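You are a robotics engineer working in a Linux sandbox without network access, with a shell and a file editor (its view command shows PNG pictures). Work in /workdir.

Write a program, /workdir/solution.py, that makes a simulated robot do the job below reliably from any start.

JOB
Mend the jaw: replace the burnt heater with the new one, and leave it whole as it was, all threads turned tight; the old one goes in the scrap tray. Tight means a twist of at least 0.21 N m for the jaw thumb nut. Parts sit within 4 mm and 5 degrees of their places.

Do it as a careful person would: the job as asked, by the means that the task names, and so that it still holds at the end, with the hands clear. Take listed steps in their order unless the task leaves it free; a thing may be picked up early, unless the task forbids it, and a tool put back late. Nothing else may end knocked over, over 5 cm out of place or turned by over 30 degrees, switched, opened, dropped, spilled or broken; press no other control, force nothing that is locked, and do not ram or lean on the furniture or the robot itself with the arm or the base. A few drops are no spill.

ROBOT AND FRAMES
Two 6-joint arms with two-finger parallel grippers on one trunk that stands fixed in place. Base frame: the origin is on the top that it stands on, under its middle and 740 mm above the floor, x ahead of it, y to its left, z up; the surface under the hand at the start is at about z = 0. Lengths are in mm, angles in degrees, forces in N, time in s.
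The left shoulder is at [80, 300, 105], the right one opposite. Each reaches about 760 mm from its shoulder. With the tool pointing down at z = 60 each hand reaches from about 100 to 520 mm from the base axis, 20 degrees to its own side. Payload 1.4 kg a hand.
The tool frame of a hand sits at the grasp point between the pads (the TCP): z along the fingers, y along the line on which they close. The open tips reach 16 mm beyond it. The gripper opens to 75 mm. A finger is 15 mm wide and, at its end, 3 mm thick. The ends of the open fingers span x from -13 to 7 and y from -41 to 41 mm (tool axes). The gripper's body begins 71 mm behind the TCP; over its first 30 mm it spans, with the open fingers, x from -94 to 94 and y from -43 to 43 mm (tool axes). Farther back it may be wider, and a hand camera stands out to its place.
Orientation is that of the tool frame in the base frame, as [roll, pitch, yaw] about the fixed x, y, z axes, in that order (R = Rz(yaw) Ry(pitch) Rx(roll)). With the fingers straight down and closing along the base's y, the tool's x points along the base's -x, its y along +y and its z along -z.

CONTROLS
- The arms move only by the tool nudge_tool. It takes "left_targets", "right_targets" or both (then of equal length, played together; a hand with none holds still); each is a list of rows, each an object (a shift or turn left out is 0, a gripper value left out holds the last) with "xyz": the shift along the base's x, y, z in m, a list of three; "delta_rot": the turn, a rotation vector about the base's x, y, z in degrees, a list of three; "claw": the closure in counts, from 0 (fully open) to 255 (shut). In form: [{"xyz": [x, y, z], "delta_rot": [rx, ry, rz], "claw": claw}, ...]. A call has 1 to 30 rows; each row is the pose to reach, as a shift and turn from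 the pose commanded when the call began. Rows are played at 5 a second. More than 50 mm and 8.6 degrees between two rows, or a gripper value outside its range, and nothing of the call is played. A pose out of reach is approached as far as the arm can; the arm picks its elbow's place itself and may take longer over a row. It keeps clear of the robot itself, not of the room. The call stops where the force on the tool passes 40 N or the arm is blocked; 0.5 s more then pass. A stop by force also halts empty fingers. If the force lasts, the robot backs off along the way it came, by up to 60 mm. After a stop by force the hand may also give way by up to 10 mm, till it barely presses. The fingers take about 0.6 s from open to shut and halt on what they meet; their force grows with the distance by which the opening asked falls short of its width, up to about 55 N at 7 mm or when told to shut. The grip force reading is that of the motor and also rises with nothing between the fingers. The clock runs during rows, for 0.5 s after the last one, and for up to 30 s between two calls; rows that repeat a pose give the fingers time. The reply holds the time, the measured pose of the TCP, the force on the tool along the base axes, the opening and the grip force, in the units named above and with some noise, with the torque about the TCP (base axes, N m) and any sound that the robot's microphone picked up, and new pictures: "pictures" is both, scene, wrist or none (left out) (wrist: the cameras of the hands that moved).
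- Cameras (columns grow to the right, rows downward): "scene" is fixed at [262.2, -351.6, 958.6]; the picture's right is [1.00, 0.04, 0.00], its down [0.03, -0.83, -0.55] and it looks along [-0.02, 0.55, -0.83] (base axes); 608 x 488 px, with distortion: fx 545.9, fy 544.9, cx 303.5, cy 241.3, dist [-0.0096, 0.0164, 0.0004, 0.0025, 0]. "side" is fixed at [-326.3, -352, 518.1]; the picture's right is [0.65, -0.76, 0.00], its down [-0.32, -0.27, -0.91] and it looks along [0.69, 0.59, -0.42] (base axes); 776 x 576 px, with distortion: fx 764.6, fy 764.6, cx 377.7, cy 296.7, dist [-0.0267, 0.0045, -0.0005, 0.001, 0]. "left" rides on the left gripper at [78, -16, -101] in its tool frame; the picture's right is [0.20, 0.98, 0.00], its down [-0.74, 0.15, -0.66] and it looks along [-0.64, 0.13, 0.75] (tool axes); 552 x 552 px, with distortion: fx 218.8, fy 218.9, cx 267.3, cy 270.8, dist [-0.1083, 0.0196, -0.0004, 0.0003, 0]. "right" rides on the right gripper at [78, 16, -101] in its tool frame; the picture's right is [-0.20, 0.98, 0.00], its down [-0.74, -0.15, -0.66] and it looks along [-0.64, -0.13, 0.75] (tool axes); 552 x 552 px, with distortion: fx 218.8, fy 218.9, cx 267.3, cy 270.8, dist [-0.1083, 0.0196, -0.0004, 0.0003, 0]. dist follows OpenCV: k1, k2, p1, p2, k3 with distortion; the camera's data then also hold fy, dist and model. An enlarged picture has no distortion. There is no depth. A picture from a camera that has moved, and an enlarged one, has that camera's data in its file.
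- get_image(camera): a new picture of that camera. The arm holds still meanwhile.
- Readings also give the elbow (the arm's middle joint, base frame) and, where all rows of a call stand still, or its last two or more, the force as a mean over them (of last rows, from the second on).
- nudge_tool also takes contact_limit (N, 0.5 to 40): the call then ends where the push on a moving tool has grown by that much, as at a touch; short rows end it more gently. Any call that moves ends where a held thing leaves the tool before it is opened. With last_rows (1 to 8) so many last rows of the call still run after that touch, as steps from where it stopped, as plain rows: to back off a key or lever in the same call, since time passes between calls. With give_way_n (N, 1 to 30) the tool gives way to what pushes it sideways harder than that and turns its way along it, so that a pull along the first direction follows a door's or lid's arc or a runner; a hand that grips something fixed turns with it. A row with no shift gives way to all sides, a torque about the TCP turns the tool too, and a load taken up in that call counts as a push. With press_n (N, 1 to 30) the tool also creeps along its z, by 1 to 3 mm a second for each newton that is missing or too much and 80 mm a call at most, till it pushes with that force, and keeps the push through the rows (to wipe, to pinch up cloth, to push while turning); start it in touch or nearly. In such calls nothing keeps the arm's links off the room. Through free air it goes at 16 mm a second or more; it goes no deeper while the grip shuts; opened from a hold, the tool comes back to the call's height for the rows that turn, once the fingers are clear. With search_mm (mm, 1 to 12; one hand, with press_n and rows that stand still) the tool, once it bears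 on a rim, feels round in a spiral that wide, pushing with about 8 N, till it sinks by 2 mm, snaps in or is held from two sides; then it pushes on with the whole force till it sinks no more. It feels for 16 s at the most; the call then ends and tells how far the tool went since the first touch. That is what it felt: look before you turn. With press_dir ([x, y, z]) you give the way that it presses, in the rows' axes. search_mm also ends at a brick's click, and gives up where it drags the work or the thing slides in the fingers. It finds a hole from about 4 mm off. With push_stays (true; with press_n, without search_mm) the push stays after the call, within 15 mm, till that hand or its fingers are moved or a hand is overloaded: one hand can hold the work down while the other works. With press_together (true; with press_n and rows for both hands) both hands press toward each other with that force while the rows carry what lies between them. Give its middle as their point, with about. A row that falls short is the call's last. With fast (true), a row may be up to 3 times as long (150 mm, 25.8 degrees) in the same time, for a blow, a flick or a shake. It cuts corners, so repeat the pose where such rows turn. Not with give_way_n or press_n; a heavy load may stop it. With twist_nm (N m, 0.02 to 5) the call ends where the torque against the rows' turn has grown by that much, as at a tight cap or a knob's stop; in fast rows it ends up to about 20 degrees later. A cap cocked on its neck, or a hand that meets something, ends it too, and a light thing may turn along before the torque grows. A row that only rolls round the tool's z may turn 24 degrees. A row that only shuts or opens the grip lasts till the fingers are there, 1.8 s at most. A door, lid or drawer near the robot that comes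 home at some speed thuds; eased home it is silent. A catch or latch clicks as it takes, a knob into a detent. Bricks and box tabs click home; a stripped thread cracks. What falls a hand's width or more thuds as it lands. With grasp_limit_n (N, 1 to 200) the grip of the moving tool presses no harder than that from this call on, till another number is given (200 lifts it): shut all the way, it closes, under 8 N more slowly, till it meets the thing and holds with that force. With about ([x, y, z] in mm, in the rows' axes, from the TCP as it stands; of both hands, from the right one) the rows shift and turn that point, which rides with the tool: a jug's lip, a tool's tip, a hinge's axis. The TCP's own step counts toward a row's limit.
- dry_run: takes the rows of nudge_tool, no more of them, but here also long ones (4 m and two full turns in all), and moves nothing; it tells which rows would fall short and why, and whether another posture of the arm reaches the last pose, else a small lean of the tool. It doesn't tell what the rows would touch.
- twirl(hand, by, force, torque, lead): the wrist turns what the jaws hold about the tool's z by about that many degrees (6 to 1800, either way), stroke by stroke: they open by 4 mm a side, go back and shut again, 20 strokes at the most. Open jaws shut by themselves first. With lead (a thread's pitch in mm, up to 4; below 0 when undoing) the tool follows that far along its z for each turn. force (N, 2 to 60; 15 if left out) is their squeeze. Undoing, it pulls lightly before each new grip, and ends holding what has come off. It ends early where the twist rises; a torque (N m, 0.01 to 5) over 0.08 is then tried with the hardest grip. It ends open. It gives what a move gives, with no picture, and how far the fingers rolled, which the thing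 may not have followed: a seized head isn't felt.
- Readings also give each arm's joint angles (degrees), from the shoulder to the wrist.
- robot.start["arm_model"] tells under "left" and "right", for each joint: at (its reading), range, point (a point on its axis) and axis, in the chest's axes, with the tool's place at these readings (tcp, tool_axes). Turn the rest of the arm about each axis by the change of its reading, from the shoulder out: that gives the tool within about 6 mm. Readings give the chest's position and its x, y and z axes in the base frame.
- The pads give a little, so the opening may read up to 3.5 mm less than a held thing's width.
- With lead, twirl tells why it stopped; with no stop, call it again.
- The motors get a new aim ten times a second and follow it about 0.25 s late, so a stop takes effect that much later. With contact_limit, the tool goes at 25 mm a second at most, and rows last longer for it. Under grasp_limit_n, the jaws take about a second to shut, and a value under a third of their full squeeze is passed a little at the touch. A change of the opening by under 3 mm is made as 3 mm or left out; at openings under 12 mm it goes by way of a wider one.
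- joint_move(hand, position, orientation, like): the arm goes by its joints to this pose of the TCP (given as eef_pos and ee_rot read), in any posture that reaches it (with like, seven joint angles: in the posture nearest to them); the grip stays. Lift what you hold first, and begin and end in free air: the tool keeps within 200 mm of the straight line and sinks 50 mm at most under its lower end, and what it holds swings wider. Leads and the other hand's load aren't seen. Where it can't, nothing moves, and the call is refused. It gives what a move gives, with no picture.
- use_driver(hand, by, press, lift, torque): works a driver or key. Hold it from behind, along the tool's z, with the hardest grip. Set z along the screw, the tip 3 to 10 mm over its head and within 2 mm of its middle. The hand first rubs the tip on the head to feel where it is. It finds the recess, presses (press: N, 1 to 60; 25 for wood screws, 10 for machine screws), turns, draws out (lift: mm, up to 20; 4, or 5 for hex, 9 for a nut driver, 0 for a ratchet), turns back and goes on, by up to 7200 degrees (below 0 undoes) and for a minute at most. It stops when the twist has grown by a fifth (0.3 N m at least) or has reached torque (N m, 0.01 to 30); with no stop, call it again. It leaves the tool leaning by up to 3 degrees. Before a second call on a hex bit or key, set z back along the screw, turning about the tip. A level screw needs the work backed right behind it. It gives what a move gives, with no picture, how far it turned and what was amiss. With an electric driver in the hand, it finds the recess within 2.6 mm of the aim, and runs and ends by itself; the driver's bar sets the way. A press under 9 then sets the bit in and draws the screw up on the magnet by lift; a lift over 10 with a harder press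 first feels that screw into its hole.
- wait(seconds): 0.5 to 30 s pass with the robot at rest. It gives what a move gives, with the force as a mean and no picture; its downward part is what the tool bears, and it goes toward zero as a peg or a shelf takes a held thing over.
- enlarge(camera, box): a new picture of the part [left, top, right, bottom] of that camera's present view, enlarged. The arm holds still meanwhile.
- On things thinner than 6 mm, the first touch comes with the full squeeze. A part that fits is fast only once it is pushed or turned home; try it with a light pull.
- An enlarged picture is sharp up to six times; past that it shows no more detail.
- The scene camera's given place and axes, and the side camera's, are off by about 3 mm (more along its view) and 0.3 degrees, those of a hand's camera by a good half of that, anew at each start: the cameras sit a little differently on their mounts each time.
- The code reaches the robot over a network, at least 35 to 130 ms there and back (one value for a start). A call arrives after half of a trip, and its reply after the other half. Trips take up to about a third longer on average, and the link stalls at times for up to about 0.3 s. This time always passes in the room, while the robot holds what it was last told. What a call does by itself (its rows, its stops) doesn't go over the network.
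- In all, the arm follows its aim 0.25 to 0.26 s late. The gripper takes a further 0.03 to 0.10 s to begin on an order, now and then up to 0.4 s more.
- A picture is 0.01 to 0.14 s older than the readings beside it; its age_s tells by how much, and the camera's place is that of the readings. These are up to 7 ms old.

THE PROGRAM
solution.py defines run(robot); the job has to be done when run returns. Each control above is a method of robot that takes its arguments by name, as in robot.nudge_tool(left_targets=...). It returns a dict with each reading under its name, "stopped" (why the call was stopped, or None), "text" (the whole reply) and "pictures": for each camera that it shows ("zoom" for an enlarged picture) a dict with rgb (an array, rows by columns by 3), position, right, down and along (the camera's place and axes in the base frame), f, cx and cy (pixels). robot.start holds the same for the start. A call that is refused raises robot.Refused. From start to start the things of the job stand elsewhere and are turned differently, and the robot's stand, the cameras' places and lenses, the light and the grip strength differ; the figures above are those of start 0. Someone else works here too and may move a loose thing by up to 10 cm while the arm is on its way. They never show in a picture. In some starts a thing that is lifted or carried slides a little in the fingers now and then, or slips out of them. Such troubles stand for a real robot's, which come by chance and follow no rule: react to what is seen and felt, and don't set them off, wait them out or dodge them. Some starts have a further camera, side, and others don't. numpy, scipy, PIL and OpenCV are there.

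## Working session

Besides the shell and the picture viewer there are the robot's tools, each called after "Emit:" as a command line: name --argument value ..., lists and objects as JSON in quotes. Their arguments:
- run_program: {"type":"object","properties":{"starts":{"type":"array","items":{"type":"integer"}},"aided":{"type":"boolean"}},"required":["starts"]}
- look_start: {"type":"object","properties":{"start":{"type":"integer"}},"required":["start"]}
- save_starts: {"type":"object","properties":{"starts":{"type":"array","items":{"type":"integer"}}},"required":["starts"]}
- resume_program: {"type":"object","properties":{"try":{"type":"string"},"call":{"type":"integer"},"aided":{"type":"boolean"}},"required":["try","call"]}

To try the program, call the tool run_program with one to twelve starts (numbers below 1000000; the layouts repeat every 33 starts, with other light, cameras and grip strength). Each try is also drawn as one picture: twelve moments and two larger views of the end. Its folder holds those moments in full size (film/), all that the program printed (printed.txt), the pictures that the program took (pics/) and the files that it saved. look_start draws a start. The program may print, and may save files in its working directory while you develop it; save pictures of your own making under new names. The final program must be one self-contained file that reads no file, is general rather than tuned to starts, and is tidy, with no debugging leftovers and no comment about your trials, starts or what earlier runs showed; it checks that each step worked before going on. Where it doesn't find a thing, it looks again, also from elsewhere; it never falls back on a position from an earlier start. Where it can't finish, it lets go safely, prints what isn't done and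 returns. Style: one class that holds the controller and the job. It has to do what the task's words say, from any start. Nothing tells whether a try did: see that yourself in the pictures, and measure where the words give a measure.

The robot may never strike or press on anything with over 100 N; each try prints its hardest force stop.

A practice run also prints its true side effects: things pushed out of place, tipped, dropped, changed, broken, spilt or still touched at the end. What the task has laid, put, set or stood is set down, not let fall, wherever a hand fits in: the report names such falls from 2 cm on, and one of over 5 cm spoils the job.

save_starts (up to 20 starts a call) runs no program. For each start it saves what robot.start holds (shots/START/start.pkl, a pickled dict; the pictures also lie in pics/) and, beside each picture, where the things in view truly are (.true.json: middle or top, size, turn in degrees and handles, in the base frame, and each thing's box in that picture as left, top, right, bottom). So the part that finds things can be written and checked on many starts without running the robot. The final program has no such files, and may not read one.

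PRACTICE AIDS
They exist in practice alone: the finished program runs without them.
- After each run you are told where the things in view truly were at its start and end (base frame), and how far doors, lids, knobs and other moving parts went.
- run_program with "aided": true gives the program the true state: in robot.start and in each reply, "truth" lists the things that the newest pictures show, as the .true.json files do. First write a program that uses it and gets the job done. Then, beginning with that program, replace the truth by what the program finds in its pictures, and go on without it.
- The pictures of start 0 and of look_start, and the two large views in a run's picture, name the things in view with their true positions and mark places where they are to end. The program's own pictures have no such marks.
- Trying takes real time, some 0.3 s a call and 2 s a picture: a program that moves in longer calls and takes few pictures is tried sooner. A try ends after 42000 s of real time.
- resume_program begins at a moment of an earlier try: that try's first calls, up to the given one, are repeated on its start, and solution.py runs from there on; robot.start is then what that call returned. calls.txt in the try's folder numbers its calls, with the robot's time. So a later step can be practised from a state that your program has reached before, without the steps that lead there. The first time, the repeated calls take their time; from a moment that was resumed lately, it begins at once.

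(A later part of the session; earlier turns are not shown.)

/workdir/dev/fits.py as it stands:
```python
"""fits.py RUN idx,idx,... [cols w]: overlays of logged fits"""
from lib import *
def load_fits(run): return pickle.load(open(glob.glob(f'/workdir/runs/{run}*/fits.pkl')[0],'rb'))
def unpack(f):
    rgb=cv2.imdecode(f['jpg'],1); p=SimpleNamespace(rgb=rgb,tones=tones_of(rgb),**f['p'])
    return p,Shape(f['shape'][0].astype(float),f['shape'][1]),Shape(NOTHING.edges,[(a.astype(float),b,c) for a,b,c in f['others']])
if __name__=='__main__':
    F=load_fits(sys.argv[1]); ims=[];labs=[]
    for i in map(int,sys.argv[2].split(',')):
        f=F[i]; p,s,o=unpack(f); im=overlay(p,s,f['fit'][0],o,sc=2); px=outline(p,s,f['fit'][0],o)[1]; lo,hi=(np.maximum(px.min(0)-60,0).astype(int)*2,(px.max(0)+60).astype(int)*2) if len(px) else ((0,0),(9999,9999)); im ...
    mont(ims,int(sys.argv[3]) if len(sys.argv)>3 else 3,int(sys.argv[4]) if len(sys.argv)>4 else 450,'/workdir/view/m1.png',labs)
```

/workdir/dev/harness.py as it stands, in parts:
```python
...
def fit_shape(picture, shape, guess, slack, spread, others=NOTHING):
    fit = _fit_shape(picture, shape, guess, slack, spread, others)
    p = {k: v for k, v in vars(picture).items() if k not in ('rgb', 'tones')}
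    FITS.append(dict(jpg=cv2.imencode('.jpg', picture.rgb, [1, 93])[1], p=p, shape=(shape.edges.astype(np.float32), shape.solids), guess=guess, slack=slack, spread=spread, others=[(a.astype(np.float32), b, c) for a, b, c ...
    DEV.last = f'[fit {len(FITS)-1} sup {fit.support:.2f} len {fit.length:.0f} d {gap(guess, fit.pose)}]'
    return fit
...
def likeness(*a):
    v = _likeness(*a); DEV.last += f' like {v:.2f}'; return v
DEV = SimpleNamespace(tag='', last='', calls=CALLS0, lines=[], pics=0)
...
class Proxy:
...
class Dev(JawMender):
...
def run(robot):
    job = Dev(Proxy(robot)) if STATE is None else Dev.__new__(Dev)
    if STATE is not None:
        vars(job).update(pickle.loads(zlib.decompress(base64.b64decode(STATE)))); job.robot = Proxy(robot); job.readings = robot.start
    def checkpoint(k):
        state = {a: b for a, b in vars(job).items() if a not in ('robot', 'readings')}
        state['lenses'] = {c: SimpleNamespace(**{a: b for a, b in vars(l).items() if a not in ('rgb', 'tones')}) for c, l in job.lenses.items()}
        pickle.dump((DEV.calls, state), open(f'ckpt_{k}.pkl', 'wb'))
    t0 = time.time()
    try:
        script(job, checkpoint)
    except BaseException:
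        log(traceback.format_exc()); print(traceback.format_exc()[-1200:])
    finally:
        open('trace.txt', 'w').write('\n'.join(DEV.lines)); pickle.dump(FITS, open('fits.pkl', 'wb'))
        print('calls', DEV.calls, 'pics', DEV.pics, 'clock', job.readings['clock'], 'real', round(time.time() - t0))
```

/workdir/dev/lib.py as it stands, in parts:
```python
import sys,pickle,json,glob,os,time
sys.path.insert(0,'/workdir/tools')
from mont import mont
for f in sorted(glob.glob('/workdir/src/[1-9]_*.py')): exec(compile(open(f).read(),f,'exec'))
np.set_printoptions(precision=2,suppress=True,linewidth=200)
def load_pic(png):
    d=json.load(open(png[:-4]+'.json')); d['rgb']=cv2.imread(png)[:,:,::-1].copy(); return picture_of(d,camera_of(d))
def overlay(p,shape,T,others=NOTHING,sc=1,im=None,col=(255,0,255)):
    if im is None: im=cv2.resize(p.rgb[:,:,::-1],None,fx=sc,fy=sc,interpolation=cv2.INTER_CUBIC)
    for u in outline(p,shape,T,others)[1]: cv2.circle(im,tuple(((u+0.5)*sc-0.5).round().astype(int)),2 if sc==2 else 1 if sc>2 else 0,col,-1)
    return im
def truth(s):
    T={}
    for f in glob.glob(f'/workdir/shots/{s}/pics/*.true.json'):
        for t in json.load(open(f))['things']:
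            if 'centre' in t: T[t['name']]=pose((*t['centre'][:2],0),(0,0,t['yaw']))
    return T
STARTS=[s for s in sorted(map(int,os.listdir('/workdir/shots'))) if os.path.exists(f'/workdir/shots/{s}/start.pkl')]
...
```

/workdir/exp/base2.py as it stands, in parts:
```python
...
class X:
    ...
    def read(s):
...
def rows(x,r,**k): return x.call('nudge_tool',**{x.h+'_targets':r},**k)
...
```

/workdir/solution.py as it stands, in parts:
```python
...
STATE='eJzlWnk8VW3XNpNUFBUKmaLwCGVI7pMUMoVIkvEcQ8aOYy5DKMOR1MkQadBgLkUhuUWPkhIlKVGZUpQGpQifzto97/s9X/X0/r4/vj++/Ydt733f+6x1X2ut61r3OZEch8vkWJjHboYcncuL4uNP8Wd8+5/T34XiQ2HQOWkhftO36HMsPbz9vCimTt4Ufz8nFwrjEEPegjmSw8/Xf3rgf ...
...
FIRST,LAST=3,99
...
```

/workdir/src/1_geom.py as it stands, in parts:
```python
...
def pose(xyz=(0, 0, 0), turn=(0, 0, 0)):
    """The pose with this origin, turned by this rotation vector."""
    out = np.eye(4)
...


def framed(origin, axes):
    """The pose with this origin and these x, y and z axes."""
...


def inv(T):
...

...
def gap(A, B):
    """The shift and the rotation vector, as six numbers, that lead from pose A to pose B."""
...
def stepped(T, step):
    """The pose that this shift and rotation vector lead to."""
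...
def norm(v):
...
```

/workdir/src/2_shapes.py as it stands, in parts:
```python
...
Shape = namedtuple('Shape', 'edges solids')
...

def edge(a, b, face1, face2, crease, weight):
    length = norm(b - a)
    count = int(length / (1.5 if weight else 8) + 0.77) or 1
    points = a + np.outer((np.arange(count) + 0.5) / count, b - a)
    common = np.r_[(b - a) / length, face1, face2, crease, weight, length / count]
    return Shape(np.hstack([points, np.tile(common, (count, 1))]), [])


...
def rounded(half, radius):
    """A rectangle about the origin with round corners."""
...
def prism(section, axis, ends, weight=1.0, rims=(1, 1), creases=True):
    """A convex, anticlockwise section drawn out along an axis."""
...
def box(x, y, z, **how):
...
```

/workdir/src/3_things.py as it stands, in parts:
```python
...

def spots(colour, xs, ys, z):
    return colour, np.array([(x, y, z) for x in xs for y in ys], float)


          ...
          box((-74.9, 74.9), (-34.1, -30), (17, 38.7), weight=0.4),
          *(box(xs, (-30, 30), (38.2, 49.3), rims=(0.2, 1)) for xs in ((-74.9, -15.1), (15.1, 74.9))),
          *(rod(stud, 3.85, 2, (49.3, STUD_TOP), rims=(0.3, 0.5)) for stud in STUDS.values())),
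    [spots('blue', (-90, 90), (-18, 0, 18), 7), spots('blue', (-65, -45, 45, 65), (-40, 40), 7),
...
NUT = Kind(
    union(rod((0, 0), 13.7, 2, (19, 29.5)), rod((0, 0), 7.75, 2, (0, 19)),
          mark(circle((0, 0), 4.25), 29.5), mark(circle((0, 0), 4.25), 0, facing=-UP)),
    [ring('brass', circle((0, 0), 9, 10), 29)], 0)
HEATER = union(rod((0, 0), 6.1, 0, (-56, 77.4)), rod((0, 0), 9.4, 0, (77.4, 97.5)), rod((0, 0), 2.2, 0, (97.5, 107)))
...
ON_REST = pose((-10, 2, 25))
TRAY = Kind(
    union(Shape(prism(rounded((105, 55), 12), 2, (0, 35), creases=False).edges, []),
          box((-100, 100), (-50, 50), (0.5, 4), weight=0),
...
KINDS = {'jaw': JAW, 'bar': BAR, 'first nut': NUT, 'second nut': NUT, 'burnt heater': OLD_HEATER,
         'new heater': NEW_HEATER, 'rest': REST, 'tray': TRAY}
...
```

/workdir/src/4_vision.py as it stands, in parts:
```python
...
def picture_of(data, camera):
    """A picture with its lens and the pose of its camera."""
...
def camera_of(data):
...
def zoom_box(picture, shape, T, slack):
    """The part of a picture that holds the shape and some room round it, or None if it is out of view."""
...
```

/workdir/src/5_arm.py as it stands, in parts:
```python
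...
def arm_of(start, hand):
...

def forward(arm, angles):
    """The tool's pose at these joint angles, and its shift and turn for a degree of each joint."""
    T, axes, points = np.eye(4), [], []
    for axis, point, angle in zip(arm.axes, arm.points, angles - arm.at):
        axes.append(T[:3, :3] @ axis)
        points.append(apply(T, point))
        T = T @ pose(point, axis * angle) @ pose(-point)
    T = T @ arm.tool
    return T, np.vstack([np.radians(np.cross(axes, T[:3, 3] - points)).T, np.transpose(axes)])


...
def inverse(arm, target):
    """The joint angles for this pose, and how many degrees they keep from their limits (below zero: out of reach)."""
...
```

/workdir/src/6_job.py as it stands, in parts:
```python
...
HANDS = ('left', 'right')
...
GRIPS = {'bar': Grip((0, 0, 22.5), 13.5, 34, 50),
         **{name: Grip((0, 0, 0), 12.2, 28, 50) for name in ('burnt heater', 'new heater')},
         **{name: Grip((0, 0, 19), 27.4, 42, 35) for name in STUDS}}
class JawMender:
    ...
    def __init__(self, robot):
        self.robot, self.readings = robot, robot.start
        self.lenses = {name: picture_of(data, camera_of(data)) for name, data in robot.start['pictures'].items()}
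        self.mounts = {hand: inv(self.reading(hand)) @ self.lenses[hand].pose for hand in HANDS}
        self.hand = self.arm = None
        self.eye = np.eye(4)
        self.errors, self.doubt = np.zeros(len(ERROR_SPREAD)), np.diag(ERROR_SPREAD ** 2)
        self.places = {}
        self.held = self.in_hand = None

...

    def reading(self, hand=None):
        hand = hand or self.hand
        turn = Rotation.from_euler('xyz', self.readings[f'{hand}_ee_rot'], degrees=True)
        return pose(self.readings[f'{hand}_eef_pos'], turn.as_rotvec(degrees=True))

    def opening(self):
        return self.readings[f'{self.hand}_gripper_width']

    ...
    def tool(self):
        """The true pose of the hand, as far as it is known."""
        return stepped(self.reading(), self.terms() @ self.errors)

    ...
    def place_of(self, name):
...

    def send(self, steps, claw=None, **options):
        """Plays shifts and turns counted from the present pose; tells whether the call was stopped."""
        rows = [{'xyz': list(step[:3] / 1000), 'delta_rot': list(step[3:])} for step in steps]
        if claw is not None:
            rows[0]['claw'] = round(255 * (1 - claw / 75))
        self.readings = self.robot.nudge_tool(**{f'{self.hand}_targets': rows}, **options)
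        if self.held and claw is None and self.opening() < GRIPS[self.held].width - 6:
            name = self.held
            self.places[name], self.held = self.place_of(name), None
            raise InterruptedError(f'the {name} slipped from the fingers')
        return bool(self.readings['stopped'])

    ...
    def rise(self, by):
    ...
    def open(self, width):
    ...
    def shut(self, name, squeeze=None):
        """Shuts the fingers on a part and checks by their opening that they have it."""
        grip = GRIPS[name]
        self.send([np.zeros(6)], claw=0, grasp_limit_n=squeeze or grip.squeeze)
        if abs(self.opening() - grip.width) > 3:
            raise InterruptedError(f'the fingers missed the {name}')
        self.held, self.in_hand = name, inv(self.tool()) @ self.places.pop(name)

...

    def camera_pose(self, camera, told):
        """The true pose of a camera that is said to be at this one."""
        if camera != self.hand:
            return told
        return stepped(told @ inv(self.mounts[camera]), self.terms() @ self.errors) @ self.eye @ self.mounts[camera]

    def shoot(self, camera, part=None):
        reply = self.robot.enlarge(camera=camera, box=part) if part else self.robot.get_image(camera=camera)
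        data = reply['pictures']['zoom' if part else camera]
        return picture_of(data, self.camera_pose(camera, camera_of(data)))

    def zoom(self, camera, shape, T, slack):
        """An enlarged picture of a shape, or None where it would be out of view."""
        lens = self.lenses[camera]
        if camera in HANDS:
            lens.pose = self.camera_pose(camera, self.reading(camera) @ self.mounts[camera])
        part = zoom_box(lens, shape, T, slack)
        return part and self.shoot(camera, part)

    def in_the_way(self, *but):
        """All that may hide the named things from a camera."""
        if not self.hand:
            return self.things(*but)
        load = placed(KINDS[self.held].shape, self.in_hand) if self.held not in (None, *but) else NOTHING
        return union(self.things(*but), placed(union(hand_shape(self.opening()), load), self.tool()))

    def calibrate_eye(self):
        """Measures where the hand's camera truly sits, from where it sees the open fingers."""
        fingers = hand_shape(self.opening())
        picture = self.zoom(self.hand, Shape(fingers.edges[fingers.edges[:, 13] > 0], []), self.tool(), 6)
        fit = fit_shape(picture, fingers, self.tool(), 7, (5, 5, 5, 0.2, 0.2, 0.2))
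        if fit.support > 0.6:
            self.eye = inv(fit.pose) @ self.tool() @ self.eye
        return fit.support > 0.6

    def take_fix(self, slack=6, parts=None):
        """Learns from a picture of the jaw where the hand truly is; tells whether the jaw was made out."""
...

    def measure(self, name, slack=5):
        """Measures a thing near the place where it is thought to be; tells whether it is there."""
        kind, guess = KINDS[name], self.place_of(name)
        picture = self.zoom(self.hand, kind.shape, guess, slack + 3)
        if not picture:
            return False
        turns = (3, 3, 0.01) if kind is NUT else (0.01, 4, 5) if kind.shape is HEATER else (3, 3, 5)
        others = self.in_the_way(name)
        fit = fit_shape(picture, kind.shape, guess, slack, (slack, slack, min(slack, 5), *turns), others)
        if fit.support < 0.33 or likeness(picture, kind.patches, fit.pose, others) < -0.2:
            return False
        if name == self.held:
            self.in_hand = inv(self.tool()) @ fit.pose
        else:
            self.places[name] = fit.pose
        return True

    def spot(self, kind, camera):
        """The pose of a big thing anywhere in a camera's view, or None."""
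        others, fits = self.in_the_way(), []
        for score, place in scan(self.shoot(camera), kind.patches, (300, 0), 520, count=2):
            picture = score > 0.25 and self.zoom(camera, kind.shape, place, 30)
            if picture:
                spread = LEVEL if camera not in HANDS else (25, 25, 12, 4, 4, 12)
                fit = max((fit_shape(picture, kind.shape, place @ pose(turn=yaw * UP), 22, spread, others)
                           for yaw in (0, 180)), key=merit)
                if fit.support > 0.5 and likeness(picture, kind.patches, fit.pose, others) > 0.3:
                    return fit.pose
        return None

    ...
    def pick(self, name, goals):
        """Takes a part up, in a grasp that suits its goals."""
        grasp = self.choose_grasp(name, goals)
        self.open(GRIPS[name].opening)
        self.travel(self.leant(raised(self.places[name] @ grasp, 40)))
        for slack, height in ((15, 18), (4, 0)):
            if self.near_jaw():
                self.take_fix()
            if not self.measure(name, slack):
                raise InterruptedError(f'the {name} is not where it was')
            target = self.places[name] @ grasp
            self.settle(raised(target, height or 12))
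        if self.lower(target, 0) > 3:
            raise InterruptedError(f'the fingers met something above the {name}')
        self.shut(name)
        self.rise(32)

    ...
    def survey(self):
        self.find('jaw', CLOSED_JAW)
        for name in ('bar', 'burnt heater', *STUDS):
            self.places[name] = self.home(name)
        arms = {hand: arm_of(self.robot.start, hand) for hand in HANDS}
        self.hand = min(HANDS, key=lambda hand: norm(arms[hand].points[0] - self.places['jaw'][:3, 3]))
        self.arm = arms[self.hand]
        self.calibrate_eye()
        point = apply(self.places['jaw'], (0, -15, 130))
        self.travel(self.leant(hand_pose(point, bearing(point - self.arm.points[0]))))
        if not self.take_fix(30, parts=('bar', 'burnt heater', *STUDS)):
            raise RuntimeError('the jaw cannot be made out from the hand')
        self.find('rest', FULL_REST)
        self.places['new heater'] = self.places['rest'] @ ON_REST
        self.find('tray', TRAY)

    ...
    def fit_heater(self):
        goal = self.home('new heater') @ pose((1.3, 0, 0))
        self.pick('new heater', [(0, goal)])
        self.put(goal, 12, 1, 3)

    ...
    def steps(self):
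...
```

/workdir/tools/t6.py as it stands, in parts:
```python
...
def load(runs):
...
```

Emit:
resume_program --try "runs/011_start1" --call 219 --aided true

```text
start 1: the program ran to its end; ended at 292 s after 35 calls; force stops 0; side effects: jaw burnt is still touched; picture: runs/012_start1/film.png
truly, at the start (base frame, mm): new heater middle [520.0, -323.0, 26.0], turned 45.0 degrees; clamp bar middle [357.0, -138.0, 65.0], turned -45.0 degrees; jaw thumb nut middle [311.0, -120.0, 79.0], turned -45.0 degrees; jaw thumb nut middle [403.0, -156.0, 79.0], turned -45.0 degrees; burnt heater middle [375.0, -156.0, 50.0], turned 56.0 degrees; scrap tray top [159.0, 46.0, 4.0], turned -43.0 degrees; leaflet middle [494.0, 4.0, 133.0], turned -46.0 degrees; scrap tray middle [159.0, 46.0, 18.0], turned -43.0 degrees
truly, at the end (base frame, mm): new heater middle [520.0, -323.0, 26.0], turned 45.0 degrees; clamp bar middle [249.0, -281.0, 15.0], turned -45.0 degrees; jaw thumb nut middle [230.0, -159.0, 15.0], turned -7.0 degrees; jaw thumb nut middle [355.0, -281.0, 15.0], turned -29.0 degrees; burnt heater middle [375.0, -156.0, 50.0], turned 45.0 degrees; scrap tray top [159.0, 46.0, 4.0], turned -43.0 degrees; leaflet middle [494.0, 4.0, 133.0], turned -46.0 degrees; scrap tray middle [159.0, 46.0, 18.0], turned -43.0 degrees
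done take_bar_off 241
Traceback (most recent call last):
  File "solution.py", line 1110, in run
    script(job, checkpoint)
    ~~~~~~^^^^^^^^^^^^^^^^^
  File "solution.py", line 1119, in script
    log('==', k, name, *args); getattr(job, name)(*args); checkpoint(k + 1); print('done', name, *args, DEV.calls)
                               ~~~~~~~~~~~~~~~~~~^^^^^^^
  File "solution.py", line 1020, in scrap_heater
    self.pick('burnt heater', self.in_tray())
    ~~~~~~~~~^^^^^^^^^^^^^^^^^^^^^^^^^^^^^^^^
  File "solution.py", line 1093, in method
    out = getattr(JawMender, name)(s, *a, **k)
  File "solution.py", line 891, in pick
    self.shut(name)
    ~~~~~~~~~^^^^^^
  File "solution.py", line 705, in shut
    raise InterruptedError(f'the fingers missed the {name}')
InterruptedError: the fingers missed the burnt heater

calls 254 pics 10 clock 291.8 real 44
```

```bash
cd /workdir && cut -c1-230 runs/012_start1/trace.txt | head -62; cd dev; python3 fits.py 012 0,1,4,5,6,7,8,9 4 330
```

```text
== 3 take_bar_off
 > pick bar
 > choose_grasp bar
 < grasp [ -0.    0.   31.5   0.  180.    0. ] lean 0.0
    1 rows [0. 0. 0. 0. 0. 0.] claw 34  -> #220 t255.1 J[ -76.28 -106.47   58.29] z[-0.13  0.18] yaw 85.7 F[-0.1, 0.6, -0.8] Tz -0.01 w33.7 g0.1
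 > travel
    18 rows [128.89  17.63  62.55   4.18   0.33 -85.58]   -> #221 t259.3 J[  1.43   1.08 121.43] z[-0.16  0.13] yaw 0.3 F[-1.8, -0.4, 0.0] Tz 0.04 w33.7 g0.2
  fix True [fit 0 sup 0.86 len 728 d [ 0.69 -1.13  0.19 -0.04 -0.05 -0.2 ]] change [-0.57  0.98 -0.21  0.07  0.06  0.19]
  measure bar True [fit 1 sup 0.82 len 336 d [ 0.13 -0.05 -0.23 -0.1   0.03 -0.02]] like 0.89 J [ 0.12  0.06 49.77 -0.09 -0.05 -0.02] 
    2 rows [ -0.68  -0.57 -21.92  -0.34  -0.07  -0.52]   -> #224 t260.7 J[-1.94 -0.6  97.52] z[-0.24 -0.1 ] yaw 0.1 F[0.5, 0.3, 0.7] Tz 0.01 w33.7 g0.0
    1 rows [ 1.92 -0.96  1.78 -0.2  -0.21 -0.11]   -> #225 t261.6 J[ 0.67  1.07 99.86] z[0.07 0.09] yaw -0.3 F[-2.3, 0.1, 0.3] Tz 0.03 w33.7 g0.0
    1 rows [-1.08 -0.26 -0.62 -0.13  0.14  0.28]   -> #226 t262.3 J[ 0.34  0.68 99.84] z[ 0.27 -0.12] yaw -0.2 F[0.1, -0.7, 0.6] Tz 0.01 w33.7 g0.0
  fix True [fit 2 sup 0.85 len 642 d [-0.97  1.08  0.2   0.   -0.18  0.27]] change [ 1.21 -1.08 -0.17 -0.    0.14 -0.25]
  measure bar True [fit 3 sup 0.84 len 335 d [-0.14 -0.19 -0.23 -1.26  1.09  0.07]] like 1.00 J [ 0.15 -0.17 49.54 -1.75 -0.17  0.05] 
    1 rows [-1.31  1.48 -6.96 -1.1   1.08  0.47]   -> #229 t263.5 J[ 0.17 -0.31 93.79] z[ 0.14 -1.8 ] yaw 0.2 F[-1.3, -0.3, 0.5] Tz 0.02 w33.7 g0.1
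    1 rows [ 0.7   0.89 -0.75  0.02 -0.06 -0.14]   -> #230 t264.3 J[ 0.46  0.25 92.79] z[ 0.04 -1.71] yaw 0.1 F[-1.0, 1.0, 0.5] Tz 0.02 w33.7 g0.1
    1 rows [ 0.1   0.69  0.25 -0.12 -0.06 -0.04]   -> #231 t265.0 J[ 0.46  0.1  92.79] z[ 0.14 -1.81] yaw 0.1 F[-0.3, -0.9, -0.9] Tz 0.02 w33.7 g0.1
 > lower 0
    6 rows [  0.39   0.87 -11.78   0.02  -0.06  -0.04]  {'contact_limit': 6} -> #232 t266.8 J[-0.06  1.41 82.25] z[ 0.14 -1.8 ] yaw 0.2 F[0.0, 0.1, 0.6] Tz 0.01 w33.7 g0.0
 < short 1.23
    1 rows [0. 0. 0. 0. 0. 0.] claw 0 {'grasp_limit_n': 50} -> #233 t268.6 J[-0.55  1.45 81.05] z[ 0.14 -1.91] yaw 0.1 F[0.2, 0.2, 0.1] Tz -0.04 w13.7 g48.5
    6 rows [-0.51 -0.22 32.05  0.   -0.   -0.  ]   -> #234 t270.3 J[  0.42   2.69 110.  ] z[ 0.24 -1.92] yaw 0.1 F[0.6, -1.3, -3.6] Tz 0.0 w13.7 g49.0
 > choose_goal
 > put 8 3 8
 > travel
    11 rows [-110.17 -153.22  -57.83   -0.01   -0.58   -0.08]   -> #235 t273.2 J[  26.31 -181.59   54.08] z[ 0.51 -0.34] yaw -0.4 F[-0.1, 0.2, -3.1] Tz -0.01 w13.7 g48.6
    1 rows [ 0.29  3.06 -2.68  0.5   0.26  0.43]   -> #236 t273.9 J[  24.16 -179.29   51.38] z[ 0.12 -0.22] yaw 0.2 F[-0.9, -1.3, -2.3] Tz 0.03 w13.7 g48.1
 > hold_over 20 3
  measure bar True [fit 4 sup 0.77 len 353 d [-0.07  0.36  1.72 -1.14 -0.91  0.1 ]] like 0.86 J [  24.55 -179.78   21.56   -0.23   -1.59    0.3 ] in hand [-0.32 -0.37 29.83]
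 > lower 8
    15 rows [  1.14  -1.47 -30.19   1.22   1.04  -0.23]  {'contact_limit': 6} -> #238 t277.3 J[  24.25 -179.18   30.12] z[-1.07  0.24] yaw -0.3 F[-0.6, 1.5, 0.8] Tz -0.01 w13.7 g48.4 stopped in row 13 (right hand): the force on th
 < short 0.29
    1 rows [0. 0. 0. 0. 0. 0.] claw 34  -> #239 t278.2 J[  24.   -177.93   29.72] z[-1.47  0.16] yaw -0.1 F[0.0, 0.7, -0.6] Tz 0.0 w33.7 g0.1
    5 rows [-0.68  0.04 30.18 -0.   -0.    0.  ]   -> #240 t279.8 J[  22.38 -179.16   60.26] z[-1.59  0.05] yaw 0.1 F[-0.2, -0.9, -0.8] Tz -0.03 w33.7 g0.0
  measure bar True [fit 5 sup 0.80 len 358 d [-0.52  0.   -1.33 -0.18  0.99  0.32]] like 1.00 J [  23.64 -179.8    -1.04   -0.6     0.16    0.07] 
== 4 scrap_heater
 > pick burnt heater
 > choose_grasp burnt heater
 < grasp [ -0.   0.   9.   0. 180.   0.] lean 0.0
    1 rows [0. 0. 0. 0. 0. 0.] claw 28  -> #242 t281.0 J[  22.53 -178.82   60.54] z[-1.68  0.37] yaw -0.0 F[-0.2, -0.8, -0.5] Tz 0.0 w27.8 g0.1
 > travel
    11 rows [109.63 150.08  37.61   0.05  -1.46   0.05]   -> #243 t283.8 J[ 0.48  0.55 98.21] z[-0.15  0.13] yaw 0.3 F[-1.7, -1.2, -1.1] Tz 0.01 w27.8 g0.2
  fix True [fit 6 sup 0.85 len 668 d [-0.47  0.5  -0.26 -0.04  0.15  0.04]] change [ 0.17 -0.51  0.28  0.02 -0.16 -0.02]
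  measure burnt heater True [fit 7 sup 0.65 len 260 d [-1.95  3.17  9.85  3.32  3.34 -0.38]] like 1.00 J [-3.62  0.88 59.15  0.    4.71 -0.38] 
    2 rows [ -2.42   2.85 -13.35   3.     3.56  -0.48]   -> #246 t285.2 J[-2.01  0.14 87.23] z[-4.37 -0.05] yaw -0.6 F[-0.2, 0.5, 0.8] Tz 0.0 w27.8 g0.0
    1 rows [-0.11  1.15 -1.18  0.28  0.19  0.23]   -> #247 t286.0 J[-2.84  0.86 85.68] z[-4.97 -0.13] yaw -0.6 F[-0.8, -0.1, 0.0] Tz 0.0 w27.8 g0.1
  fix True [fit 8 sup 0.80 len 592 d [ 0.39 -0.98  0.33  0.05 -0.06 -0.2 ]] change [-0.37  1.02 -0.31 -0.02  0.03  0.19]
  measure burnt heater True [fit 9 sup 0.64 len 287 d [ 0.43 -0.31 -0.44  0.12  0.13 -0.11]] like 1.00 J [-3.1   0.96 58.7  -0.    4.89 -0.49] 
    1 rows [ 0.9  -1.33 -5.66  0.06 -0.2  -0.06]   -> #250 t287.2 J[-3.1   1.34 80.17] z[-4.88 -0.17] yaw -0.5 F[0.6, 0.0, 1.3] Tz -0.04 w27.8 g0.1
    1 rows [ 0.3  -0.83 -0.47  0.13 -0.13  0.04]   -> #251 t287.9 J[-2.29  0.61 78.65] z[-4.89 -0.07] yaw -0.3 F[0.6, 1.5, -0.1] Tz -0.02 w27.8 g0.1
    1 rows [ 0.2   0.27  1.03  0.06 -0.06 -0.16]   -> #252 t288.7 J[-2.62  1.24 79.13] z[-4.78  0.02] yaw -0.2 F[-1.0, -0.3, -1.3] Tz 0.02 w27.8 g0.0
 > lower 0
    6 rows [  0.16  -0.36 -11.5    0.06   0.09  -0.25]  {'contact_limit': 6} -> #253 t290.5 J[-3.13  0.26 68.83] z[-4.97  0.23] yaw -0.4 F[0.1, 0.5, 0.5] Tz -0.01 w27.8 g0.1
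 < short 1.16
    1 rows [0. 0. 0. 0. 0. 0.] claw 0 {'grasp_limit_n': 50} -> #254 t291.8 J[-3.81  0.73 70.21] z[-5.17  0.14] yaw -0.6 F[-0.4, 0.0, 1.9] Tz 0.0 w0.0 g0.4
Traceback (most recent call last):
  File "solution.py", line 1110, in run
    script(job, checkpoint)
    ~~~~~~^^^^^^^^^^^^^^^^^
  File "solution.py", line 1119, in script
    log('==', k, name, *args); getattr(job, name)(*args); checkpoint(k + 1); print('done', name, *args, DEV.calls)
                               ~~~~~~~~~~~~~~~~~~^^^^^^^
```

View /workdir/view/m1.png

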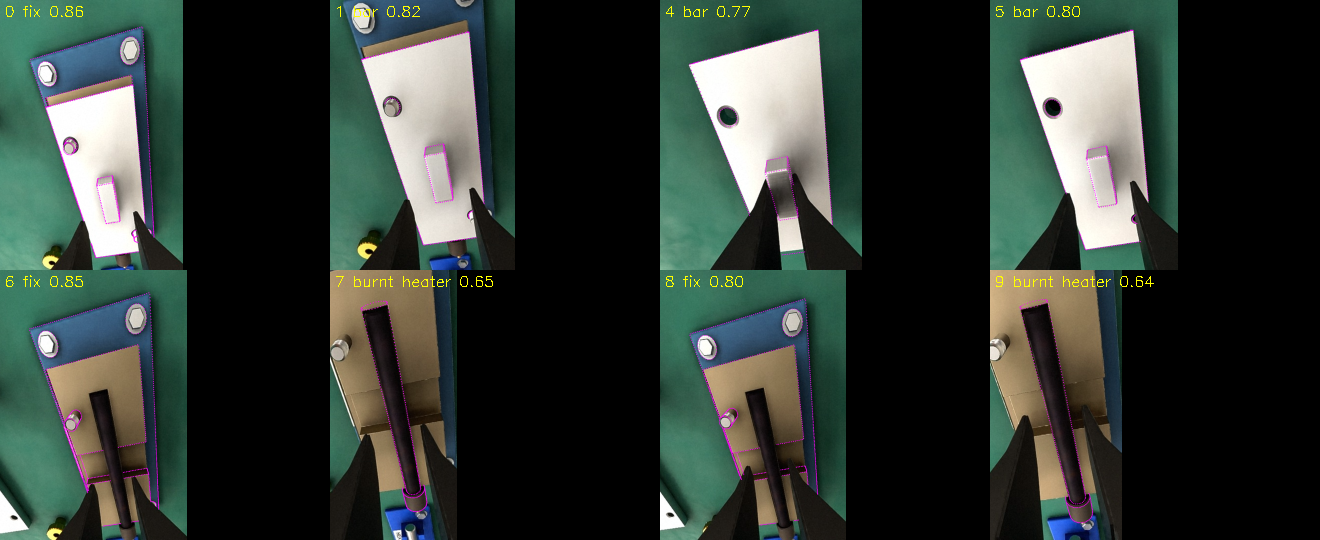

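```bash
cd /workdir/dev && cat > t_rest.py <<'E'
from lib import *
start,log=pickle.load(open('/workdir/runs/009_start1/log.pkl','rb')); arm=arm_of(start,'right')
def rd(r): return pose(r['right_eef_pos'],Rotation.from_euler('xyz',r['right_ee_rot'],degrees=True).as_rotvec(degrees=True))
cmd=rd(start); qprev=inverse(arm,cmd)[0]; rows=[]
def ik(T):
    q=inverse(arm,T)[0]
    for _ in range(3):
        U,S=forward(arm,q); q=q+np.linalg.solve(S,gap(U,T))
    return q
mprev=ik(cmd); qprev=mprev
for name,tag,k,r in log:
    if name!='nudge_tool': continue
    t=k['right_targets'][-1]; step=np.r_[np.array(t.get('xyz',(0,0,0)))*1000,t.get('delta_rot',(0,0,0))]
    cmd=stepped(cmd,step)
    if r['stopped']: cmd=rd(r); mprev=qprev=ik(cmd); print('--reset'); continue
    q=ik(cmd); m=ik(rd(r))
    rows.append((q-qprev,m-mprev,m-q,gap(cmd,rd(r))[:3],r['right_grasp_force']))
    if len(rows)<22 or len(rows)>175: print('dq',q-qprev,'off',m-q,'xyz',rows[-1][3],r['right_grasp_force'])
    qprev=q; mprev=m
E
python3 t_rest.py | cut -c1-170 | head -24;  python3 t_rest.py | cut -c1-170 | tail -24
```

```text
dq [21.6   4.14 -5.89  2.15  0.1  21.3 ] off [ 0.1  -0.45  0.88 -0.89 -0.35 -0.  ] xyz [-0.28  1.64 -1.1 ] 0.0
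dq [-0.1   0.46 -0.89  0.9   0.35  0.01] off [ 0.21 -0.24  0.43 -0.61 -0.26 -0.09] xyz [ 0.03  2.18 -0.5 ] 0.1
dq [0. 0. 0. 0. 0. 0.] off [ 0.16 -0.33  0.82 -0.66 -0.15  0.26] xyz [-0.87  1.38 -1.5 ] 0.1
dq [-3.77 -5.44  9.09 -2.89  2.74 66.61] off [ 0.12  0.26 -0.17  0.3   0.05 -0.18] xyz [-0.88  0.34 -0.84] 0.1
dq [-0.36 -4.3   6.34 -6.26 -1.14  0.13] off [ 0.1   0.06 -0.08  0.26  0.26 -0.18] xyz [-0.89 -0.41 -0.27] 0.1
dq [-0.15  0.25  6.14 -6.57 -0.09 -0.07] off [ 0.11  0.17 -0.5   0.36  0.34 -0.17] xyz [ 0.58 -0.08  0.97] 0.0
dq [ 0.09 -0.03  0.41 -0.05  0.03  0.03] off [ 0.09  0.22 -0.27  0.15  0.32 -0.13] xyz [ 0.49 -0.25 -0.37] 0.0
dq [0. 0. 0. 0. 0. 0.] off [ 0.07  0.2  -0.47  0.18  0.12 -0.15] xyz [1.09 0.45 0.83] 22.6
dq [  13.74    1.96   -2.08    0.53    0.89 -166.27] off [ 0.09 -0.12 -0.61  0.38  0.12  0.75] xyz [0.39 0.65 3.53] 23.1
dq [-13.61  -2.85   3.16  -1.65  -0.6  166.36] off [ 0.15  0.1   0.05  0.28  0.01 -0.35] xyz [-2.01  0.35 -0.97] 0.2
dq [-0.14  0.69 -2.04  1.51 -0.4   0.11] off [ 0.13 -0.09  0.03 -0.06  0.11 -0.32] xyz [-0.35  0.44  0.33] 0.2
dq [0. 0. 0. 0. 0. 0.] off [ 0.18  0.04 -0.19  0.54  0.14 -0.06] xyz [-1.75  0.24  0.43] 22.7
dq [  13.63    2.92   -3.51    1.92    0.88 -166.34] off [ 0.05 -0.09 -0.56  1.01  0.04  0.61] xyz [-2.05 -0.86  3.03] 22.6
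dq [-13.4   -1.55   1.37   0.32  -0.36 166.62] off [-0.08  0.21  0.16  0.06 -0.05 -0.43] xyz [-1.05 -0.76 -1.97] 0.1
dq [-0.02 -1.5   2.08 -2.04 -0.5  -0.18] off [ 0.12  0.3   0.02  0.16  0.33 -0.12] xyz [-0.89 -0.47 -2.21] 0.0
dq [0. 0. 0. 0. 0. 0.] off [ 0.01 -0.    0.25 -0.06  0.12 -0.22] xyz [-0.89 -0.57 -1.21] 23.0
dq [  13.67    2.59   -3.02    1.37    0.95 -166.32] off [-0.09  0.1  -0.51  0.89  0.12  0.57] xyz [-1.29 -1.77  1.69] 22.5
dq [-13.35  -1.4    1.11   0.63  -0.22 166.69] off [ 0.11  0.06  0.09  0.08  0.24 -0.07] xyz [-0.79 -0.27 -0.91] 0.0
dq [-0.51 -1.05  1.66 -1.68 -1.02 -0.72] off [ 0.06  0.23 -0.25  0.4   0.23  0.31] xyz [-0.32 -0.38 -0.52] 0.1
dq [0. 0. 0. 0. 0. 0.] off [ 0.01  0.09 -0.35  0.55  0.12  0.15] xyz [-0.52 -0.48  0.88] 23.4
dq [  13.66    2.62   -3.18    1.62    0.86 -166.33] off [ 0.09 -0.54  0.1   0.26  0.46  0.39] xyz [-1.12 -1.48  3.28] 23.2
--reset
dq [-0.67 -0.49  1.29 -0.99 -1.35 -0.54] off [ 0.1  -0.    0.04 -0.15  0.18  0.16] xyz [ 0.42  0.29 -0.24] 0.1
dq [0. 0. 0. 0. 0. 0.] off [ 0.18 -0.11  0.1  -0.21  0.08  0.25] xyz [0.02 0.89 0.06] 23.7
dq [0. 0. 0. 0. 0. 0.] off [ 0.28 -0.18  0.36 -0.32  0.08 -0.15] xyz [-0.99  1.06 -0.65] 0.1
dq [ -0.18   0.38   9.8  -10.4    0.86  -0.84] off [ 0.16 -0.07 -0.04 -0.01 -0.23  0.26] xyz [-0.34  1.72  0.75] 0.0
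dq [ 0.12 -0.07  0.37 -0.29  0.33 -0.38] off [ 0.27 -0.13  0.33 -0.31 -0.14  0.15] xyz [-1.09  1.78 -0.65] 0.1
dq [ 0.15  0.1  -0.16  0.05  0.    0.15] off [ 0.08 -0.22  0.49 -0.33 -0.24 -0.03] xyz [-1.32  0.71 -0.76] 0.0
dq [ 0.19  0.09 -0.16  0.02  0.1   0.18] off [ 0.09 -0.21  0.35 -0.29 -0.28 -0.22] xyz [-1.04  0.94 -0.18] 0.0
dq [0. 0. 0. 0. 0. 0.] off [ 0.08 -0.36  0.37 -0.39 -0.26 -0.14] xyz [-0.64  1.04  0.52] 38.5
dq [-0.   -0.48 -8.49  8.97  0.   -0.  ] off [ 0.15  0.03  0.3  -0.53  0.13 -0.18] xyz [ 0.56  0.74 -1.58] 38.1
dq [-28.77   4.31  -6.27   6.41   3.9  -28.94] off [-0.05 -0.33  0.19 -0.86  0.05 -0.08] xyz [ 2.65 -0.73  0.47] 38.8
dq [  0.17   2.    15.71 -16.89  -0.07   0.21] off [-0.09 -0.53  0.44 -0.79 -0.   -0.34] xyz [ 1.35 -0.81  0.72] 38.8
dq [ 0.02  0.18 -0.22 -0.03  0.04  0.34] off [-0.07 -0.42  0.53 -0.73  0.04 -0.74] xyz [ 0.25 -0.98 -0.13] 37.9
--reset
dq [0. 0. 0. 0. 0. 0.] off [-0.03  0.21 -0.22  0.46 -0.25  0.07] xyz [-0.9  0.7  0. ] 0.1
dq [-0.   -1.9  -6.68  8.57  0.    0.  ] off [-0.04  0.23  0.35  0.16 -0.22  0.07] xyz [-2.4  0.7 -2.3] 0.0
dq [ 0.   -0.59 -8.31  8.9   0.    0.  ] off [-0.04  0.04  0.25  0.44 -0.22  0.07] xyz [-2.8  0.7 -0.8] 0.0
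dq [ 30.52   6.52 -11.69   7.54  -1.03  31.04] off [-0.12 -0.03  0.54 -0.46 -0.4  -0.26] xyz [-0.36  0.24 -1.95] 0.0
dq [ 0.16 -0.03 -0.16  0.63 -0.14  0.24] off [-0.13 -0.06  0.26 -0.36 -0.31 -0.13] xyz [ 0.38  0.27 -0.7 ] 0.1
dq [  0.3   -6.18  15.29 -17.    -5.44 -44.7 ] off [ 0.08  0.53 -0.55  0.85  0.23  0.74] xyz [-1.02 -0.12 -0.48] 0.1
dq [ 1.09  0.2  -0.41  0.    2.27 -0.19] off [ 0.02  0.5  -0.5   0.73 -0.23  0.44] xyz [-1.21  0.59 -0.46] 0.2
dq [  3.87   0.73  -1.09   0.04  -2.46 -40.4 ] off [ 0.36  0.37 -0.35  0.61  0.8   1.12] xyz [-1.38 -0.09 -0.27] 0.0
dq [ 1.05  0.96 -1.1   1.03  2.13  0.5 ] off [ 0.24 -0.1   0.14  0.02 -0.03  0.55] xyz [-1.65  1.24  0.01] 0.0
dq [  0.4   -6.     6.92  -1.04  -3.13 -58.96] off [ 0.58  0.12  0.2  -0.05  0.8   1.11] xyz [-1.74  0.6  -1.05] 0.1
dq [ 1.51  0.18  0.01 -0.07  3.06  1.04] off [ 0.51 -0.05  0.16 -0.    0.43  0.46] xyz [-1.64  1.25 -0.12] 0.0
dq [-11.93   6.57  -4.75   4.95  -0.95 138.84] off [ 0.03  0.64 -0.42  0.79 -0.42 -0.07] xyz [-2.02  0.69 -1.22] 0.1
dq [ 0.77 -7.07  8.58 -9.09  1.53  0.91] off [ 0.06  0.34 -0.31  0.55 -0.55 -0.14] xyz [-1.81  1.32 -0.22] 0.0
```

```bash
cd /workdir && cat > dev/ed.py <<'E'
def sub(path, old, new, count=1):
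    p='/workdir/src/'+path; s=open(p).read()
    assert s.count(old)>=1, ('missing', old[:70])
    assert count!=1 or s.count(old)==1, ('ambiguous', old[:70])
    open(p,'w').write(s.replace(old,new))
def cut(path, start, end, new):
    p='/workdir/src/'+path; s=open(p).read(); a=s.index(start); b=s.index(end,a+1) if end else len(s)
    open(p,'w').write(s[:a]+new+s[b:])
E
cd dev && python3 - <<'E'
from ed import *
sub('3_things.py',"""          *(box(xs, (-30, 30), (38.2, 49.3), rims=(0.2, 1)) for xs in ((-74.9, -15.1), (15.1, 74.9))),
""","""          *(edges_of(box(xs, (-30, 30), (38.2, 49.3), rims=(0.2, 1))) for xs in ((-74.9, -15.1), (15.1, 74.9))),
          *(box(xs, ys, (38.2, 49.3), weight=0) for xs in ((-74.9, -15.1), (15.1, 74.9))
            for ys in ((-30, -6.7), (6.7, 30))), box((-74.9, -57.5), (-30, 30), (38.2, 49.3), weight=0),
""")
sub('3_things.py',"Shape(prism(rounded((105, 55), 12), 2, (0, 35), creases=False).edges, [])","edges_of(prism(rounded((105, 55), 12), 2, (0, 35), creases=False))")
sub('2_shapes.py',"def edge(a, b,","""def edges_of(shape):
    \"\"\"The edges that count, without the solids.\"\"\"
    return Shape(shape.edges[shape.edges[:, 13] > 0], [])


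def edge(a, b,""")
sub('3_things.py',"def spots(","""def centred(T):
    \"\"\"A part's pose in the tool's axes, once the flat pads have drawn it to their middle and squared it up.\"\"\"
    y, z = np.array([0, math.copysign(1, T[1, 1]), 0]), T[:3, 2] * (1, 0, 1)
    return framed(T[:3, 3] * (1, 0, 1), [np.cross(y, z) / norm(z), y, z / norm(z)])


def spots(""")
J='6_job.py'
sub(J,"Shape(fingers.edges[fingers.edges[:, 13] > 0], [])","edges_of(fingers)")
sub(J,"""        self.mounts = {hand: inv(self.reading(hand)) @ self.lenses[hand].pose for hand in HANDS}
        self.hand = self.arm = None
""","""        self.mounts = {hand: inv(reading_of(robot.start, hand)) @ self.lenses[hand].pose for hand in HANDS}
        self.hand = self.arm = self.reading = None
""")
cut(J,"    def reading(self, hand=None):","    def opening","")
sub(J,"self.reading()","self.reading",0)
sub('5_arm.py',"def forward(","""def reading_of(readings, hand):
    turn = Rotation.from_euler('xyz', readings[f'{hand}_ee_rot'], degrees=True)
    return pose(readings[f'{hand}_eef_pos'], turn.as_rotvec(degrees=True))


def forward(""")
sub(J,"""**options)
        if self.held and claw is None""","""**options)
        self.reading = reading_of(self.readings, self.hand)
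        if self.held and claw is None""")
sub(J,"self.held, self.in_hand = name, inv(self.tool()) @ self.places.pop(name)","self.held, self.in_hand = name, centred(inv(self.tool()) @ self.places.pop(name))")
cut(J,"    def camera_pose(","    def in_the_way",'''    def shoot(self, camera, part=None):
        reply = self.robot.enlarge(camera=camera, box=part) if part else self.robot.get_image(camera=camera)
        data = reply['pictures']['zoom' if part else camera]
        if camera != self.hand:
            return picture_of(data, camera_of(data))
        self.reading = camera_of(data) @ inv(self.mounts[camera])
        return picture_of(data, self.tool() @ self.eye @ self.mounts[camera])

    def zoom(self, camera, shape, T, slack):
        """An enlarged picture of a shape, or None where it would be out of view."""
        lens = self.lenses[camera]
        if camera == self.hand:
            lens.pose = self.tool() @ self.eye @ self.mounts[camera]
        part = zoom_box(lens, shape, T, slack)
        return part and self.shoot(camera, part)

''')
cut(J,"    def measure(","    def spot(",'''    def measure(self, name, slack=5):
        """Measures a thing near the place where it is thought to be; tells whether it is there."""
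        kind = KINDS[name]
        picture = self.zoom(self.hand, kind.shape, self.place_of(name), slack + 3)
        if not picture:
            return False
        if kind is NUT:
            spread = slack, slack, slack, 2, 2, 0.01
        elif name == self.held:
            spread = slack, 0.3, 1.5, 0.1, 1.5, 0.2
        else:
            spread = (slack, slack, 0.03, 0.01, 0.02, 5) if kind.shape is HEATER else (slack, slack, 2, 0.1, 0.2, 5)
        others = self.in_the_way(name)
        fit = fit_shape(picture, kind.shape, self.place_of(name), slack, spread, others)
        if fit.support < 0.33 or likeness(picture, kind.patches, fit.pose, others) < 0:
            return False
        if name == self.held:
            self.in_hand = inv(self.tool()) @ fit.pose
        else:
            self.places[name] = fit.pose
        return True

''')
sub(J,"        self.arm = arms[self.hand]\n","        self.arm, self.reading = arms[self.hand], reading_of(self.readings, self.hand)\n")
sub(J,"""        self.open(GRIPS[name].opening)
        self.rise(30)
""","""        self.open(GRIPS[name].opening)
        self.places[name] = goal
        self.rise(30)
""")
sub(J,"""        self.pick('new heater', [(0, goal)])
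""","""        self.pick('new heater', [(0, goal)])
""")
sub(J,"""                self.take_fix()
            if not self.measure(name, slack):""","""                self.take_fix()
            elif name == 'new heater' and self.measure('rest', slack + 8):
                self.places[name] = self.places['rest'] @ ON_REST
            if not self.measure(name, slack):""")
E
sed -i "s/job.readings = robot.start$/job.readings = robot.start; job.reading = reading_of(robot.start, job.hand) if job.hand + '_eef_pos' in robot.start else job.reading/" harness.py
python3 - <<'E'
s=open('/workdir/dev/harness.py').read()
s=s.replace("""        vars(job).update(pickle.loads(zlib.decompress(base64.b64decode(STATE)))); job.robot = Proxy(robot); job.readings = robot.start; job.reading = reading_of(robot.start, job.hand) if job.hand + '_eef_pos' in robot.start else job.reading""",
"""        vars(job).update(pickle.loads(zlib.decompress(base64.b64decode(STATE)))); job.robot = Proxy(robot); job.readings = job.robot.wait(seconds=0.5); job.reading = reading_of(job.readings, job.hand)""")
open('/workdir/dev/harness.py','w').write(s)
E
cat > s_wait.py <<'E'
def script(job, checkpoint):
    for i in range(12):
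        r = job.robot.wait(seconds=0.5); log(r['clock'], r['right_eef_pos'], r['right_ee_rot'], r['right_force'])
    job.send([np.array([3., 0, 0, 0, 0, 0])]); 
    for i in range(8):
        r = job.robot.wait(seconds=0.5); log(r['clock'], r['right_eef_pos'], r['right_ee_rot'], r['right_force'])
    for k, (name, *args) in enumerate(job.steps()):
        if FIRST <= k <= LAST:
            log('==', k, name, *args); getattr(job, name)(*args); checkpoint(k + 1); print('done', name, *args, DEV.calls)
E
cd ..; ./mk wait 012 4
```

```text
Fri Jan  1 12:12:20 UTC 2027
resume runs/012_start1 call 241
```

Emit:
resume_program --try "runs/012_start1" --call 241 --aided true

```text
start 1: the program ran to its end; ended at 403 s after 117 calls; force stops 0; side effects: none; picture: runs/013_start1/film.png
truly, at the start (base frame, mm): new heater middle [520.0, -323.0, 26.0], turned 45.0 degrees; clamp bar middle [357.0, -138.0, 65.0], turned -45.0 degrees; jaw thumb nut middle [311.0, -120.0, 79.0], turned -45.0 degrees; jaw thumb nut middle [403.0, -156.0, 79.0], turned -45.0 degrees; burnt heater middle [375.0, -156.0, 50.0], turned 56.0 degrees; scrap tray top [159.0, 46.0, 4.0], turned -43.0 degrees; leaflet middle [494.0, 4.0, 133.0], turned -46.0 degrees; scrap tray middle [159.0, 46.0, 18.0], turned -43.0 degrees
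truly, at the end (base frame, mm): new heater middle [374.0, -155.0, 57.0], turned 43.0 degrees; clamp bar middle [357.0, -138.0, 71.0], turned -45.0 degrees; jaw thumb nut middle [230.0, -159.0, 15.0], turned -7.0 degrees; jaw thumb nut middle [355.0, -281.0, 15.0], turned -29.0 degrees; burnt heater middle [161.0, 49.0, 12.0], turned -137.0 degrees; scrap tray top [159.0, 46.0, 4.0], turned -43.0 degrees; leaflet middle [494.0, 4.0, 133.0], turned -46.0 degrees; scrap tray middle [159.0, 46.0, 18.0], turned -43.0 degrees
done scrap_heater 291
done fit_heater 325
done fit_bar 358
calls 358 pics 30 clock 403.0 real 151
```

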